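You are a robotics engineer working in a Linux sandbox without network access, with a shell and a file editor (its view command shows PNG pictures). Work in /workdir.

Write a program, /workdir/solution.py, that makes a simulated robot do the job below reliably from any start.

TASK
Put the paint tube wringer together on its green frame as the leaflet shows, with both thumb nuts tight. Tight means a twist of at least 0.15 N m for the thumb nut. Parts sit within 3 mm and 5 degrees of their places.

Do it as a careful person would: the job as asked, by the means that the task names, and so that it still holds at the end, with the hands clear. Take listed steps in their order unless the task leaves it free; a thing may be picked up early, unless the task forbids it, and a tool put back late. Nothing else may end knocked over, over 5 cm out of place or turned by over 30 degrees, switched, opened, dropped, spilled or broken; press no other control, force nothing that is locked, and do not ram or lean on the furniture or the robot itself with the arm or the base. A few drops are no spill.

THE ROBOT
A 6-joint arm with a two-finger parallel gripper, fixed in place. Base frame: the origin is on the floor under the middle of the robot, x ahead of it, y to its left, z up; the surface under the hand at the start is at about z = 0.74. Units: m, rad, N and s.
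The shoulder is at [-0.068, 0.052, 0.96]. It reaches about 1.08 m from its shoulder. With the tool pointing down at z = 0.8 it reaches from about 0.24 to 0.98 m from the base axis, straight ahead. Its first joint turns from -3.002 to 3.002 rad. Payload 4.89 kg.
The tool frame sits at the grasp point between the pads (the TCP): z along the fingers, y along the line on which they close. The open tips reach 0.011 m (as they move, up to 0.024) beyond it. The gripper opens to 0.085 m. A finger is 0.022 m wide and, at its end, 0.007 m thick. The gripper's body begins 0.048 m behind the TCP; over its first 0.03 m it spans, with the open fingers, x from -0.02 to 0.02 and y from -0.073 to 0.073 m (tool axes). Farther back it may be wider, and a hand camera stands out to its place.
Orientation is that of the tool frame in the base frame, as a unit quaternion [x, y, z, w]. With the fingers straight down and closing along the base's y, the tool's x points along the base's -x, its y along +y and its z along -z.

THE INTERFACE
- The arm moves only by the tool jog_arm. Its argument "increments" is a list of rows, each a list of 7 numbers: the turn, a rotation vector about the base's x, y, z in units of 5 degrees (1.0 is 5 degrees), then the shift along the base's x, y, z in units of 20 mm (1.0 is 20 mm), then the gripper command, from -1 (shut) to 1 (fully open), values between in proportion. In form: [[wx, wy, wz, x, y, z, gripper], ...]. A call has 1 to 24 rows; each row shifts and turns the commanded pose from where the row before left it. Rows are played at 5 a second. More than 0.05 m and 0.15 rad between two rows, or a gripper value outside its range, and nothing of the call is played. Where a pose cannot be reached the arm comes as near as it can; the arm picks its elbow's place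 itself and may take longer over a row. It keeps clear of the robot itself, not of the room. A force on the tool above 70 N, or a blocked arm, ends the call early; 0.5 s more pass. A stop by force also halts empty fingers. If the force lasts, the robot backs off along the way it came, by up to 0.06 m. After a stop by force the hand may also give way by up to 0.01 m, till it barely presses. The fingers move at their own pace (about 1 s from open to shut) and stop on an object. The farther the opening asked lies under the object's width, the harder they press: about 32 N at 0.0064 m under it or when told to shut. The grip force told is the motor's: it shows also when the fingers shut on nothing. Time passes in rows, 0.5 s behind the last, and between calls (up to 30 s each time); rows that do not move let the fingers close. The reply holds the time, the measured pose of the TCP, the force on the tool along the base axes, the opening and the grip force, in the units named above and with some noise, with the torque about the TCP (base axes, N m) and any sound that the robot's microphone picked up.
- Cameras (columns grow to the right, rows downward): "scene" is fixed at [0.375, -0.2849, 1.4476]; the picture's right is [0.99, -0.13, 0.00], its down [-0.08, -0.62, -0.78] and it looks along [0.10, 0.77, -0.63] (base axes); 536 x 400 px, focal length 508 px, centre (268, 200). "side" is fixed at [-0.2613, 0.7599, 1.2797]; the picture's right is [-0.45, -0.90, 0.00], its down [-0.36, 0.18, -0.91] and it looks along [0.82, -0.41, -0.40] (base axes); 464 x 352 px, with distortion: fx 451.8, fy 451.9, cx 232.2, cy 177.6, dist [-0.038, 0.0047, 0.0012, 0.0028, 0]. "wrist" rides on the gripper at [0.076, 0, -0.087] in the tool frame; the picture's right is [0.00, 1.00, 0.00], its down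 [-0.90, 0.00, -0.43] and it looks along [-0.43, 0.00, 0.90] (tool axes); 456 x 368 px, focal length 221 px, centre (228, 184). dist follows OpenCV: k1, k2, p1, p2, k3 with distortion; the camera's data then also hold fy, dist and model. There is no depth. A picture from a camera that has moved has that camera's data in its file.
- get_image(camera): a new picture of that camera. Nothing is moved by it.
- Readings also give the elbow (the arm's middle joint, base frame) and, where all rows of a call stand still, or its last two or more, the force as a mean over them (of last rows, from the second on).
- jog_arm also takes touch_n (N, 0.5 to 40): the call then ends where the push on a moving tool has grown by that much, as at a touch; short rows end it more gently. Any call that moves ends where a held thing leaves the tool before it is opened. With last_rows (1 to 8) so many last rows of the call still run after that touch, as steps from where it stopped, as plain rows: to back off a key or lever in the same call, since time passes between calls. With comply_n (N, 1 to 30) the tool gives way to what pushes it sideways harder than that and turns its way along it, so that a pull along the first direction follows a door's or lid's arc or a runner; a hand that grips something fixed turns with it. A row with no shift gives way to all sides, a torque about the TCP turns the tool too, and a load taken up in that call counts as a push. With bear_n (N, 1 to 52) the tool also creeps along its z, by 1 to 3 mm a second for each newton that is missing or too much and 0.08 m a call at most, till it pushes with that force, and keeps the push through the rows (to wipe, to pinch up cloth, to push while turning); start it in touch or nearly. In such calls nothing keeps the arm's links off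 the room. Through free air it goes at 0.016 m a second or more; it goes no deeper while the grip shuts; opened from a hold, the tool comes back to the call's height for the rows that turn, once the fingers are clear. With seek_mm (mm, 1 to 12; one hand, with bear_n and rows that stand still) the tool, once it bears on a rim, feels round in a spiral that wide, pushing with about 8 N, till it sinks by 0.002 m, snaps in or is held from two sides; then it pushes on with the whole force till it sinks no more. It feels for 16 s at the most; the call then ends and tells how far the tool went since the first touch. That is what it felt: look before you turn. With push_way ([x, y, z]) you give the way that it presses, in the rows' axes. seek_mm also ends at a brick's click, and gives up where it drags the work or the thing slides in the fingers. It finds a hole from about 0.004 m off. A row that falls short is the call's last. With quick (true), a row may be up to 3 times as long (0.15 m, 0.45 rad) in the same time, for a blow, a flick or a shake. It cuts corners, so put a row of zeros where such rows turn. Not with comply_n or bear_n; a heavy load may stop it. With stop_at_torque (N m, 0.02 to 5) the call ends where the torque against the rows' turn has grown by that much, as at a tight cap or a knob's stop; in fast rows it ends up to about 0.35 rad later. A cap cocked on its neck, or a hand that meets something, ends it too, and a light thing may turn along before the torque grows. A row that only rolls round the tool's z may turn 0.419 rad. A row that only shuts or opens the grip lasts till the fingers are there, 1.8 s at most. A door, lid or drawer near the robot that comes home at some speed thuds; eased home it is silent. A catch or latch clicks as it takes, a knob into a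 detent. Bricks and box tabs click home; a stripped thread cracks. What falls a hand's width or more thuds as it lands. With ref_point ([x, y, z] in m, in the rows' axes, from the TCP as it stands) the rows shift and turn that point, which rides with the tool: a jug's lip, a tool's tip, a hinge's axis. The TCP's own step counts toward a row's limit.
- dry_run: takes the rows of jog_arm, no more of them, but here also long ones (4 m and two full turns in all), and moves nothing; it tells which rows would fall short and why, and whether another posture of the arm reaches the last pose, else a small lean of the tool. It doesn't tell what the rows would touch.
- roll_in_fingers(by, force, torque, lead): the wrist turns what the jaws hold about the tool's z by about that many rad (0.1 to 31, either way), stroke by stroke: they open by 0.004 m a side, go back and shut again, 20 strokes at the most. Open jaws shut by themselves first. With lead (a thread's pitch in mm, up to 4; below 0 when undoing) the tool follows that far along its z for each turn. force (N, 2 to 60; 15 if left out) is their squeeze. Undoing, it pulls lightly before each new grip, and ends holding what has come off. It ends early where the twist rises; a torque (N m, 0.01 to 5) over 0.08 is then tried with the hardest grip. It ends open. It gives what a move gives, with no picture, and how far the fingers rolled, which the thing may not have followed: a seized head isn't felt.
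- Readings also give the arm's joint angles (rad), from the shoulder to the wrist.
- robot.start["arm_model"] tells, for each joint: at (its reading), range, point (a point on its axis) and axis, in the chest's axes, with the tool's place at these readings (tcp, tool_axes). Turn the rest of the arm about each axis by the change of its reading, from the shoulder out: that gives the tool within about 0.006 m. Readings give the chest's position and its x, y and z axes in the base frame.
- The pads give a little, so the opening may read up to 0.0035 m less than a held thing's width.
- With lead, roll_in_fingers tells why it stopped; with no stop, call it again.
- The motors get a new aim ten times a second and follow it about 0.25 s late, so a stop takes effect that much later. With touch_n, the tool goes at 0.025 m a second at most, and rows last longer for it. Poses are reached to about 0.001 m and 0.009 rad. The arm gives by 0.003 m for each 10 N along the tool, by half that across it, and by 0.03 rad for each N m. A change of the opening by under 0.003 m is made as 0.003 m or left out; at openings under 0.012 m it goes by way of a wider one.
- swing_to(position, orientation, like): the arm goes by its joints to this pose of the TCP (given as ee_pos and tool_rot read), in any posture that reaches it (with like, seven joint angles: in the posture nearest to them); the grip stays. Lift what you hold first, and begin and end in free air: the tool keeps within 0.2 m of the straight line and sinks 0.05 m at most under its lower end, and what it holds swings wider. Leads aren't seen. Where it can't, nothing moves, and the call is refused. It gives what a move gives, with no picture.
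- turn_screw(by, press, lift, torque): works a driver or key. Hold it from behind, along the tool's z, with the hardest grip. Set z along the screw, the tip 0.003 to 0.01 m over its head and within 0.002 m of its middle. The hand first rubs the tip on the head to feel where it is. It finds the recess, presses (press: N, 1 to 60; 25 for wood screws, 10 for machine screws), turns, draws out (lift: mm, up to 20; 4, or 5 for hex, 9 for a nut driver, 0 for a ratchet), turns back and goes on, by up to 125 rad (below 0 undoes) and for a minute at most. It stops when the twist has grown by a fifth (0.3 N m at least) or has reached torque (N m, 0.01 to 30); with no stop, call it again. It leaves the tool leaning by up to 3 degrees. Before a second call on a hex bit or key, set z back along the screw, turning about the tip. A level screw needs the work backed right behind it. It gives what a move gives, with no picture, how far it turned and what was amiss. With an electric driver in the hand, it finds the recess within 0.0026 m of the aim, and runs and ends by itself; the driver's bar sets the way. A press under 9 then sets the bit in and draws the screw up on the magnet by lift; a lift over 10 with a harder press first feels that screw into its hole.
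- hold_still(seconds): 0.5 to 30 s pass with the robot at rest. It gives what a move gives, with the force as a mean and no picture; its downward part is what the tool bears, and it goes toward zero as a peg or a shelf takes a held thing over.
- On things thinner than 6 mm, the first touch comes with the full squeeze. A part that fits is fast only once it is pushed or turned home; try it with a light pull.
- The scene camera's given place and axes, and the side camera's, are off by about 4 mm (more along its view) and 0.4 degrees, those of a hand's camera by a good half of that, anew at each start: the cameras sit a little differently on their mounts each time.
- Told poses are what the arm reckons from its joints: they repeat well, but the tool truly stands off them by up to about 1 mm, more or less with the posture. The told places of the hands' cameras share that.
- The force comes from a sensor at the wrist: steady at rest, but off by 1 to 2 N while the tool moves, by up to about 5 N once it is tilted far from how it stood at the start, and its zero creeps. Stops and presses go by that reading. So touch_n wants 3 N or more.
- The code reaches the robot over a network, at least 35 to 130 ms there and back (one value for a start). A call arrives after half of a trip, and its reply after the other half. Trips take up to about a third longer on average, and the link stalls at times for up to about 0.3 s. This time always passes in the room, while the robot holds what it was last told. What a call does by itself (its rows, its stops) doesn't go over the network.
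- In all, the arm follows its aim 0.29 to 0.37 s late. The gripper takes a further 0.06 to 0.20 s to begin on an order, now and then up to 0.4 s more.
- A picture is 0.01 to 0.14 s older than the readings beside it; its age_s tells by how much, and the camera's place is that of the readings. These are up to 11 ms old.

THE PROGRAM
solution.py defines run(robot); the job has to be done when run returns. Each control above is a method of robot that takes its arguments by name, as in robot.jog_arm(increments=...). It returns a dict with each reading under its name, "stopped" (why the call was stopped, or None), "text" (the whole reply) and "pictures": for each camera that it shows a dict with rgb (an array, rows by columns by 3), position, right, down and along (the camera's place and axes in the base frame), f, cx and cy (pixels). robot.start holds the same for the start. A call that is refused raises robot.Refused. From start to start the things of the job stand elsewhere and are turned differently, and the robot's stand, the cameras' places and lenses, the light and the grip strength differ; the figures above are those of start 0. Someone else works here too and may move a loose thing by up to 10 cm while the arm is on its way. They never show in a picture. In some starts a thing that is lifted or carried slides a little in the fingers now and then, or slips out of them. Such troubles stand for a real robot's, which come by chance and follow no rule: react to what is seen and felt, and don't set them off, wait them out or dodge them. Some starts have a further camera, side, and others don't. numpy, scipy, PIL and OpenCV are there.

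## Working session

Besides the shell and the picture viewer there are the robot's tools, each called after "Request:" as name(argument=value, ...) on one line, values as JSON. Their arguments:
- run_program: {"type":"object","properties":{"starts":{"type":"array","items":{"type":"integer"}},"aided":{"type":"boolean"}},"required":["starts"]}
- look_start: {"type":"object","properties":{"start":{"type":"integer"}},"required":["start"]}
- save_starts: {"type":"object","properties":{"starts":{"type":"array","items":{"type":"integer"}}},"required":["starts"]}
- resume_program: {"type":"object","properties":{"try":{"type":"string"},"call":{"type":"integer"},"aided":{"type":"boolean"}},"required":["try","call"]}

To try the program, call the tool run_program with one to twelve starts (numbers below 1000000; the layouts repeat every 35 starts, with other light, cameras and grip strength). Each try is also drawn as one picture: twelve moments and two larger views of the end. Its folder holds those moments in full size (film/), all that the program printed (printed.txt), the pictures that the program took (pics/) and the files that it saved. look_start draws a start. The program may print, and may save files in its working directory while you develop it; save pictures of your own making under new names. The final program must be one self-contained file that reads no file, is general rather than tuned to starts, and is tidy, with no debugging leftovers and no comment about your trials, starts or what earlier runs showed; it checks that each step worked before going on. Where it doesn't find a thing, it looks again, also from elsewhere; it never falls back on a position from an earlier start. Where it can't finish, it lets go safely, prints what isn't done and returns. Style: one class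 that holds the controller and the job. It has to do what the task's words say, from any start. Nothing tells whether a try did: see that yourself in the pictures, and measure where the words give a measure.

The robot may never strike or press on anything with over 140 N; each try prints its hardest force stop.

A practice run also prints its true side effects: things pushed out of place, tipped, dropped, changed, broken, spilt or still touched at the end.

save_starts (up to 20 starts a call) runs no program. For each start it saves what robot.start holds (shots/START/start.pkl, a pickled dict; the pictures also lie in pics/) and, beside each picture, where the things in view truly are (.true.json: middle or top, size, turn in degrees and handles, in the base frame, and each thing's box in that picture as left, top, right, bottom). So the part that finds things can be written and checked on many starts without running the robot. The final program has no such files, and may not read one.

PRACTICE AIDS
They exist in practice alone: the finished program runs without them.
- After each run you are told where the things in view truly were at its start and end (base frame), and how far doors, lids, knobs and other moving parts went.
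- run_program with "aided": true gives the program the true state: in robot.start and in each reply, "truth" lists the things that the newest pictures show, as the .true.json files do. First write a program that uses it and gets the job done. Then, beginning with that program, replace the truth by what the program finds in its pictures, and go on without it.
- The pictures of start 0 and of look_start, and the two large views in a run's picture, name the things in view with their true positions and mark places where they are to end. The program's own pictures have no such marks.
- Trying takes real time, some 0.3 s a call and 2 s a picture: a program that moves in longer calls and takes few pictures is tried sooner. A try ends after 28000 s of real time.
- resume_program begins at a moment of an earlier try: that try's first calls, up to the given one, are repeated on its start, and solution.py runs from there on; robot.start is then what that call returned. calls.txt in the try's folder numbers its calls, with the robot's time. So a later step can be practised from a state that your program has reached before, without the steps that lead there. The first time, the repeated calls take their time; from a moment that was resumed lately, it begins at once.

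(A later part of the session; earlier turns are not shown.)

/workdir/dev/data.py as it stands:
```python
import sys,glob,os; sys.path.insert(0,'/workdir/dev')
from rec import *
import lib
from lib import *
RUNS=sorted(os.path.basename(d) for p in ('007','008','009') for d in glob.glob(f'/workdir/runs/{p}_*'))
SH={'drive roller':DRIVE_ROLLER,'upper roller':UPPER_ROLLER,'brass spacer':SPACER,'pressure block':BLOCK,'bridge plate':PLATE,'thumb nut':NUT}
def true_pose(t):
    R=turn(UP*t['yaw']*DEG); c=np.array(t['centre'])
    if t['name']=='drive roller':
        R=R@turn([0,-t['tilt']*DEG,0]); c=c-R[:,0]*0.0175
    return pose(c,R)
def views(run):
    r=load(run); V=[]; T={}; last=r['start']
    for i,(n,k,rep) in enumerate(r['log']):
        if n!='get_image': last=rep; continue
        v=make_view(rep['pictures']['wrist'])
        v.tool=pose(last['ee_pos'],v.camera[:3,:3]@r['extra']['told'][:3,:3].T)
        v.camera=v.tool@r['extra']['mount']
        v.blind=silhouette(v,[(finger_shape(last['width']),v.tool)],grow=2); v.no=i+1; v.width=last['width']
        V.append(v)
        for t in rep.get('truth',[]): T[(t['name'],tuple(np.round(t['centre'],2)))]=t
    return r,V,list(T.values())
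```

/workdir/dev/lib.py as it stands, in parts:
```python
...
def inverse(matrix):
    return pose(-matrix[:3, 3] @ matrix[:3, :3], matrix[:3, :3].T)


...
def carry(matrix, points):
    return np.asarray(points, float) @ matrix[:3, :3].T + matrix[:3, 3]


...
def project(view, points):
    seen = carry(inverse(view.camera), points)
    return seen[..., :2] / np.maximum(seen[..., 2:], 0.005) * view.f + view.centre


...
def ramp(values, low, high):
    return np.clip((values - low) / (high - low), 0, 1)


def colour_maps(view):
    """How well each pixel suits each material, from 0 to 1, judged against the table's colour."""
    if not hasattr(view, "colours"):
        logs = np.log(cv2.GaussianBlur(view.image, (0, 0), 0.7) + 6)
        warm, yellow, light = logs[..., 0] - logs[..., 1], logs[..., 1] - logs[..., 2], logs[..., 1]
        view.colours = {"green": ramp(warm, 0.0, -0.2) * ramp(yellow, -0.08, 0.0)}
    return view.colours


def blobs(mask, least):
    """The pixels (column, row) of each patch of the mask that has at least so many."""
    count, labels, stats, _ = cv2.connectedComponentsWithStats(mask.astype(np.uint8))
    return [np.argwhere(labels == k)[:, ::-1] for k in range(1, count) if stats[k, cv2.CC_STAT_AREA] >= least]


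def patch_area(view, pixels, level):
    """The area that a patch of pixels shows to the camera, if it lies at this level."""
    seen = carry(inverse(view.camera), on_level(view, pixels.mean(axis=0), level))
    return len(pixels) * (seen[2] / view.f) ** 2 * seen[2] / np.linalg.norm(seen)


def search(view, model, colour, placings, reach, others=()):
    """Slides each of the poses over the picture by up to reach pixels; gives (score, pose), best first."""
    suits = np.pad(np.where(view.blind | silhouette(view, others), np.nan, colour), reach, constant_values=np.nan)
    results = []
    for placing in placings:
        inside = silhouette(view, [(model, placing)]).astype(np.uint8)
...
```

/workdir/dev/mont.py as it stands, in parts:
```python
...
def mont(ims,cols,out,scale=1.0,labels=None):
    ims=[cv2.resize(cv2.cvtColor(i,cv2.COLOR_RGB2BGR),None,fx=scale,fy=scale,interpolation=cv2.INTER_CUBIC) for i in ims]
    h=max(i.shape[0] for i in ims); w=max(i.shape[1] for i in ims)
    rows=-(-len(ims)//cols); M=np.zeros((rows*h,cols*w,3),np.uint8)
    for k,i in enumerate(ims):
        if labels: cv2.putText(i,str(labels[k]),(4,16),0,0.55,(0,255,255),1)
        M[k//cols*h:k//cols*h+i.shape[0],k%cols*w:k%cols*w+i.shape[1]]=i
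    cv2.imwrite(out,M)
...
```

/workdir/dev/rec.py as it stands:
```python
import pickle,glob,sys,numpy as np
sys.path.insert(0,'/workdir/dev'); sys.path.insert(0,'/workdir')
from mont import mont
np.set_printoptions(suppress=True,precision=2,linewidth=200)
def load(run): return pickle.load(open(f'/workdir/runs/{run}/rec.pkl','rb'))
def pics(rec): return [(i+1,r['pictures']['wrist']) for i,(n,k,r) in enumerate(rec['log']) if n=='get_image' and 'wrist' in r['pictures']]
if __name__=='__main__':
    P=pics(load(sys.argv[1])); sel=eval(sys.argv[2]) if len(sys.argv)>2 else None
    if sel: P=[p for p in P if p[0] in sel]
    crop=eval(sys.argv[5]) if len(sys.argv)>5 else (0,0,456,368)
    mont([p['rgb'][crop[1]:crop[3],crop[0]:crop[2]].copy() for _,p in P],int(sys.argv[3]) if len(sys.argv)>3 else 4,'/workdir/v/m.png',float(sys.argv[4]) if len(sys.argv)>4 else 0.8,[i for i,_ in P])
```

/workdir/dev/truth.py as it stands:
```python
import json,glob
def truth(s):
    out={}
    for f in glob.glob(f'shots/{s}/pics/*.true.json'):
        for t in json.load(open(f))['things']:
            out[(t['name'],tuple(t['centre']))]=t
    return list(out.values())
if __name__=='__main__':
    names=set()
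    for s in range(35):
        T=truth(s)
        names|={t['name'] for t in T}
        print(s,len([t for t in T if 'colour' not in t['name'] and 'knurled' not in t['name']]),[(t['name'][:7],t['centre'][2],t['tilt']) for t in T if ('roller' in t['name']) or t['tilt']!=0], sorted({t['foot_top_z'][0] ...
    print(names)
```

View /workdir/v/m.png

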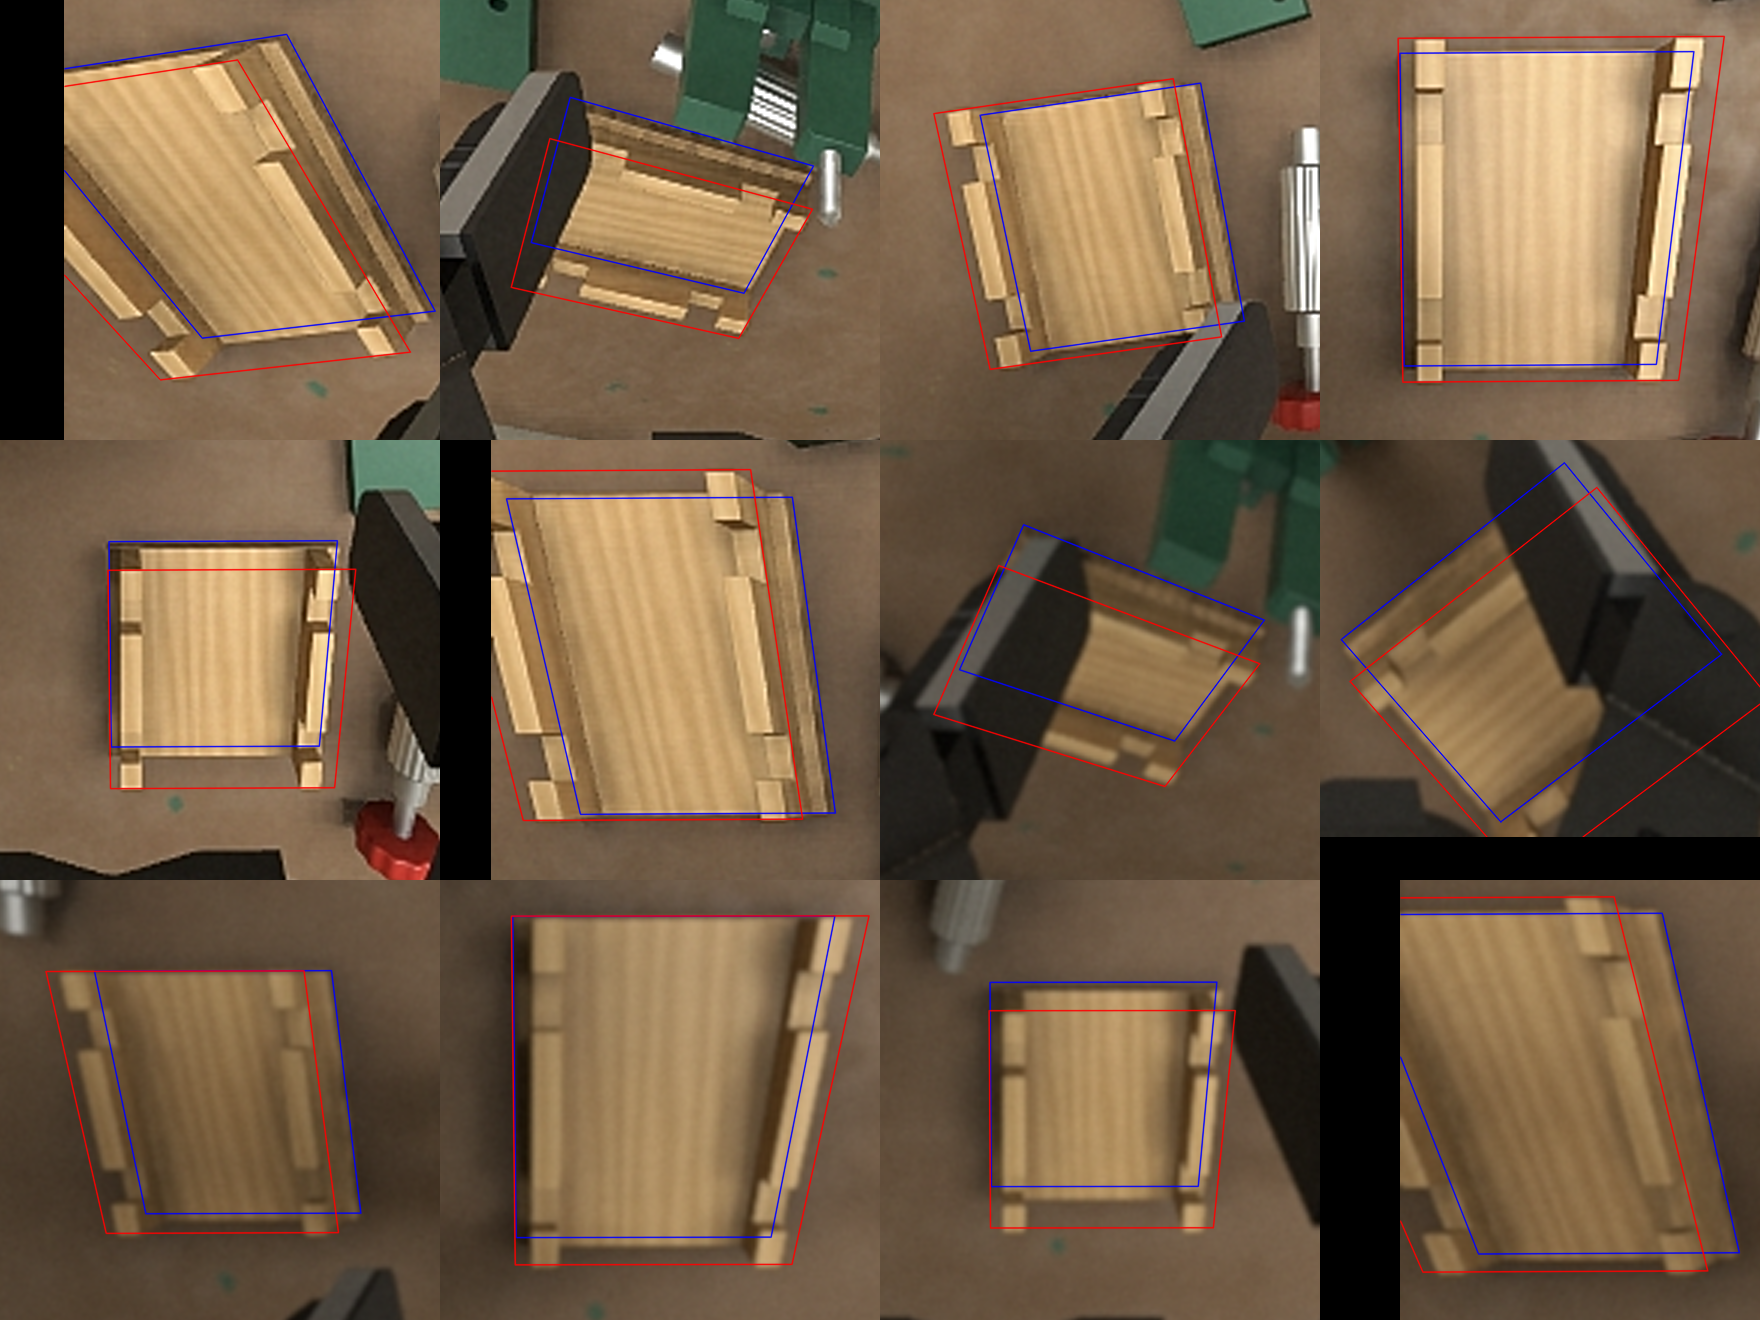

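```bash
cd /workdir/dev && cat > near2.py <<'EOF'
from data import *
out=[];lab=[]
for run in RUNS:
    r,V,T=views(run); F=r['extra']['frame']; B=inverse(F)
    m=max((carry(B,t['centre'])[0],t['name']) for t in T if t['name'] in SH)
    if m[0]>0.26:
        print(run,m)
        v=V[7]; im=np.uint8(v.image).copy()
        for X in (0.3,0.4,0.5):
            q=project(v,carry(F,[(X,y,0) for y in np.arange(-0.1,0.3,0.02)])); cv2.polylines(im,[np.int32(q)],False,(0,0,255),1)
        out.append(im); lab.append(run)
mont(out[:8],4,'../v/m.png',1,lab)
EOF
python3 near2.py; cd ..; python3 - <<'EOF'
import sys,pickle; sys.path.insert(0,'dev')
from lib import *
from truth import truth
fr=pickle.load(open('dev/frames.pkl','rb'))
P=('drive roller','upper roller','brass spacer','pressure block','bridge plate','thumb nut')
for s in range(35):
    m=max((round(carry(inverse(fr[s]),t['centre'])[0],3),t['name']) for t in truth(s) if t['name'] in P)
    if m[0]>0.26: print(s,m)
EOF
```

```text
008_start10 (np.float64(0.27974654902488416), 'drive roller')
008_start12 (np.float64(0.3349863449468271), 'upper roller')
008_start13 (np.float64(0.333815571503275), 'drive roller')
008_start7 (np.float64(0.28003866215564127), 'drive roller')
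008_start9 (np.float64(0.3322776670424212), 'drive roller')
009_start18 (np.float64(0.2752050095401828), 'drive roller')
009_start23 (np.float64(0.3179347882288224), 'drive roller')
009_start24 (np.float64(0.28651489390832463), 'drive roller')
009_start28 (np.float64(0.32004177774038123), 'drive roller')
009_start32 (np.float64(0.2728124650472308), 'upper roller')
3 (np.float64(0.36), 'drive roller')
4 (np.float64(0.317), 'drive roller')
8 (np.float64(0.328), 'drive roller')
9 (np.float64(0.343), 'drive roller')
10 (np.float64(0.289), 'drive roller')
11 (np.float64(0.283), 'drive roller')
12 (np.float64(0.343), 'upper roller')
13 (np.float64(0.339), 'drive roller')
18 (np.float64(0.282), 'drive roller')
19 (np.float64(0.293), 'drive roller')
20 (np.float64(0.262), 'drive roller')
23 (np.float64(0.32), 'drive roller')
24 (np.float64(0.294), 'drive roller')
28 (np.float64(0.315), 'drive roller')
32 (np.float64(0.279), 'upper roller')
33 (np.float64(0.265), 'drive roller')
```

View /workdir/v/m.png

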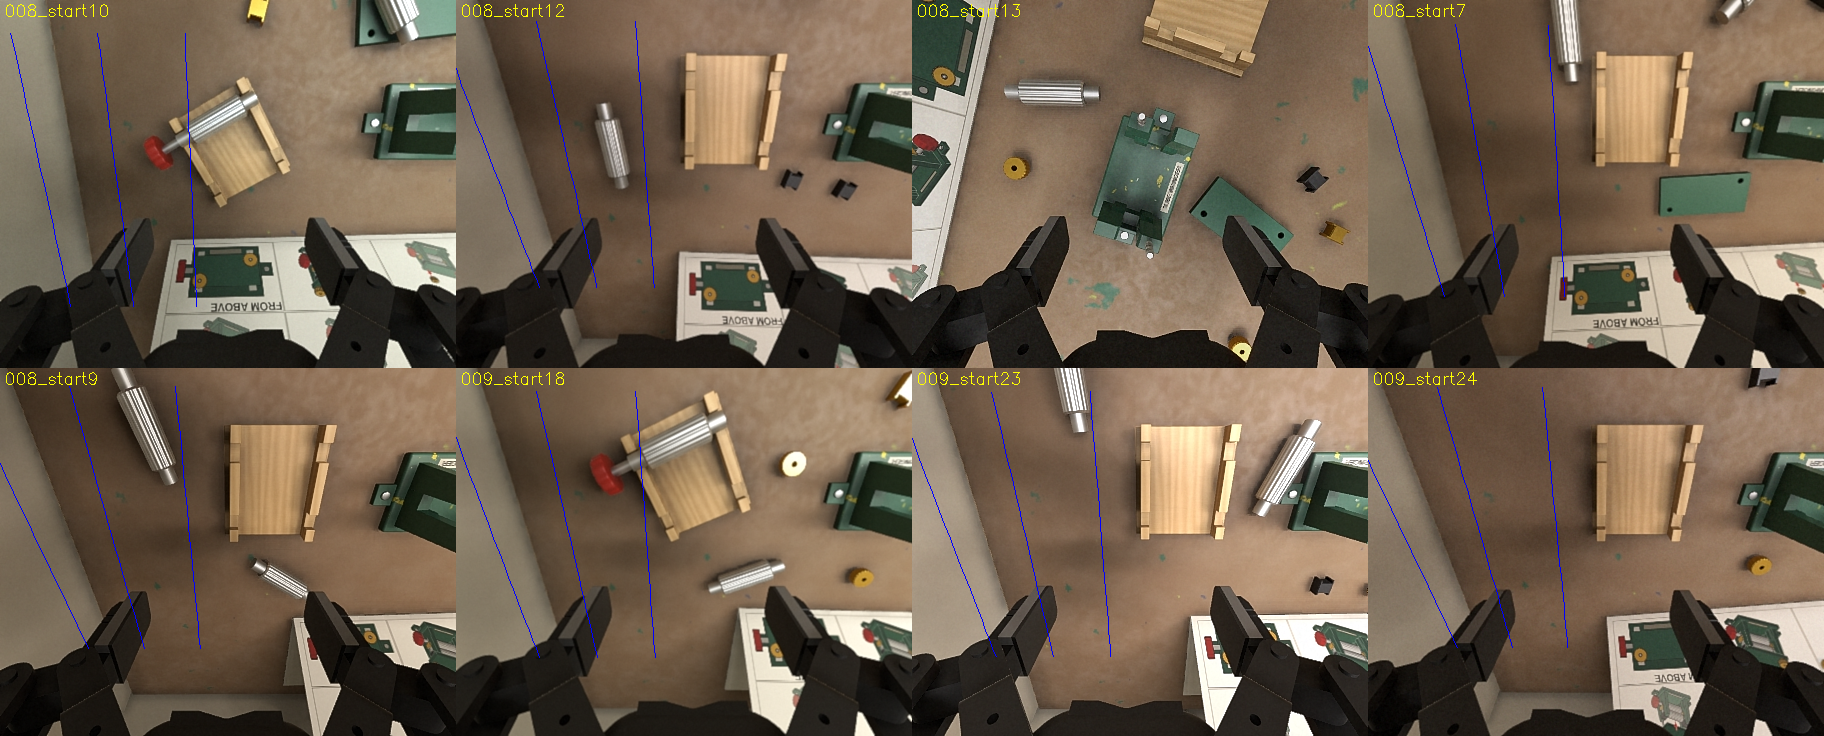

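```bash
cd /workdir && python3 - <<'EOF'
import re
s=open('src/b_view.py').read()
a=s.index('def colour_maps'); b=s.index('def blobs')
s=s[:a]+'''def colour_maps(view):
    """How well each pixel suits each material, from 0 to 1, judged against the table's colour."""
    if not hasattr(view, "colours"):
        image = cv2.GaussianBlur(view.image, (0, 0), 0.7)
        red, green, blue = np.log(image + 6).transpose(2, 0, 1)
        tones = np.array([red - green, green - blue, green])
        brown = (np.abs(tones[0] - 0.25) < 0.19) & (tones[1] > 0.05) & ~view.blind
        table = np.median(tones[:, brown], axis=1) if brown.sum() > 2000 else (0.19, 0.22, 4.8)
        warm, yellow, light = tones[0] / table[0], tones[1] - table[1], tones[2] - table[2]
        cool = ramp(warm, -0.9, -0.5)
        grey = cool * ramp(warm, 0.75, 0.5) * ramp(yellow, -0.03, -0.09)
        glare = ramp(image[..., :2].min(axis=2), 232, 248)
        view.colours = {
            "table": ramp(np.abs(warm - 1), 0.5, 0.3) * ramp(np.abs(yellow), 0.1, 0.06) * ramp(light, -1.1, -0.8),
            "green": ramp(tones[0], 0.0, -0.2) * ramp(tones[1], -0.08, 0.0),
            "pale green": ramp(warm, 0.1, -0.5) * ramp(tones[1], -0.08, 0.0),
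            "brass": np.maximum(ramp(yellow, 0.25, 0.42) * cool * ramp(tones[0], 0.9, 0.7), glare),
            "black": np.maximum(ramp(light, -0.7, -1.0) * cool * ramp(yellow, 0.35, 0.2), grey * ramp(light, 0.7, 0.4)),
            "steel": np.maximum(grey, ramp(light, -0.5, -0.9) * cool * ramp(warm, 1.6, 1.2)),
            "red": ramp(tones[0], 0.6, 0.9) * ramp(tones[1], 0.5, 0.3),
            "wood": ramp(yellow, 0.05, 0.11) * ramp(yellow, 0.5, 0.38) * ramp(warm, 0.4, 0.7),
            "paper": grey * ramp(light, -0.2, 0.1)}
    return view.colours


'''+s[b:]
open('src/b_view.py','w').write(s)
EOF
cat src/a_geom.py src/b_view.py src/c_ctrl.py > dev/lib.py; cd dev; cat > cm.py <<'EOF'
from data import *
out=[];lab=[]
for run,k in eval(sys.argv[1]):
    r,V,T=views(run); v=V[k]; C=colour_maps(v); nb=(~v.blind)[...,None]
    out+=[np.uint8(v.image),np.uint8(np.dstack([C['brass'],C['pale green'],C['black']])*255*nb),np.uint8(np.dstack([C['red'],C['wood'],C['steel']])*255*nb),np.uint8(np.dstack([C['paper'],C['table'],C['paper']])*255*nb)]
mont(out,4,'../v/m.png',0.95)
EOF
python3 cm.py "[('009_start31',4),('009_start32',4),('008_start10',7),('009_start21',11)]"
```

```text
(no output)
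```

View /workdir/v/m.png

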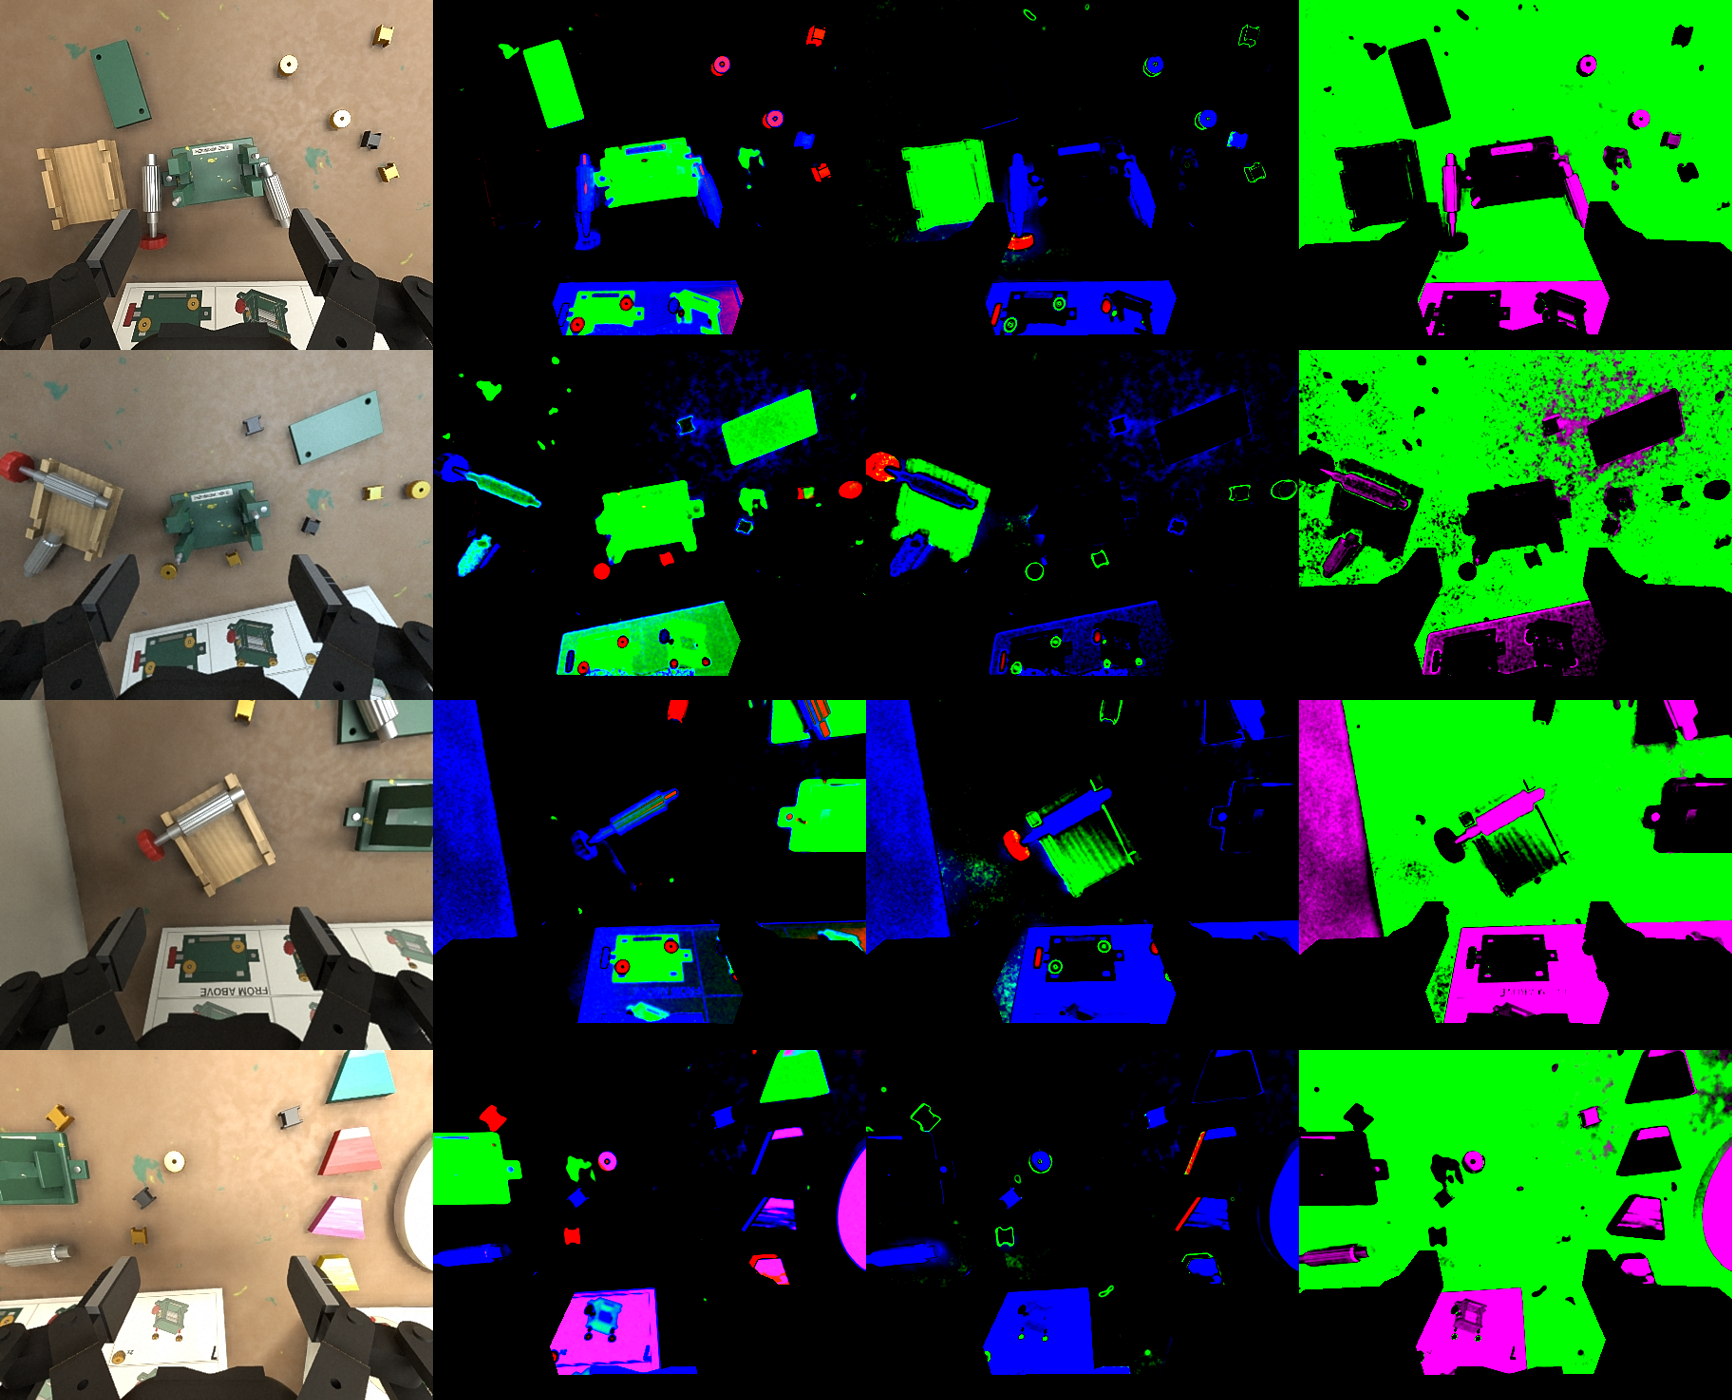

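```bash
cd /workdir && python3 - <<'EOF'
import re
s=open('src/b_view.py').read()
a=s.index('def colour_maps'); b=s.index('def blobs')
s=s[:a]+'''def table_tones(tones, usable):
    """The table's tones around each pixel; they carry the light's and the camera's cast."""
    brown = usable & (np.abs(tones[..., 0] - 0.25) < 0.19) & (tones[..., 1] > 0.05)
    typical = np.float32(np.median(tones[brown], axis=0) if brown.sum() > 2000 else (0.19, 0.22, 4.8))
    weights = np.float32(usable & np.all(np.abs(tones - typical) < (0.08, 0.07, 0.8), axis=2))[..., None]
    sums = np.dstack([(tones - typical) * weights, weights])
    for _ in range(2):
        sums = cv2.blur(sums, (61, 61))
    return typical + sums[..., :3] / (sums[..., 3:] + 0.05)


def colour_maps(view):
    """How well each pixel suits each material, from 0 to 1."""
    if not hasattr(view, "colours"):
        image = cv2.GaussianBlur(view.image, (0, 0), 0.7)
        red, green, blue = np.log(image + 6).transpose(2, 0, 1)
        tones = np.dstack([red - green, green - blue, green])
        warm, yellow, light = (tones - table_tones(tones, ~view.blind)).transpose(2, 0, 1)
        plain = ramp(warm, -0.36, -0.28) * ramp(warm, 0.25, 0.15)
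        grey = plain * ramp(warm, -0.04, -0.09) * ramp(yellow, -0.04, -0.1)
        dark = plain * ramp(yellow, 0.3, 0.15)
        glare = ramp(image[..., :2].min(axis=2), 232, 248)
        view.colours = {
            "table": ramp(np.hypot(warm, yellow), 0.1, 0.06) * ramp(light, -0.9, -0.6),
            "green": ramp(red - green, 0.0, -0.2) * ramp(green - blue, -0.08, 0.0),
            "pale green": ramp(warm, -0.24, -0.32) * ramp(yellow - warm, 0.03, 0.1),
            "brass": np.maximum(ramp(yellow, 0.22, 0.38) * ramp(warm, -0.36, -0.28) * ramp(warm, 0.7, 0.5), glare),
            "black": np.maximum(dark * ramp(light, -0.6, -0.9), grey * ramp(light, 0.6, 0.3)),
            "steel": np.maximum(dark * ramp(light, -0.6, -0.9), grey),
            "red": ramp(warm, 0.4, 0.7) * ramp(yellow, 0.3, 0.1),
            "wood": ramp(yellow, 0.03, 0.08) * ramp(yellow, 0.5, 0.38) * ramp(warm, -0.12, -0.06),
            "paper": grey * ramp(light, -0.2, 0.1)}
    return view.colours


'''+s[b:]
open('src/b_view.py','w').write(s)
EOF
cat src/a_geom.py src/b_view.py src/c_ctrl.py > dev/lib.py; cd dev; python3 cm.py "[('009_start30',5),('009_start32',4),('008_start10',7),('008_start5',4)]"
```

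```text
(no output)
```

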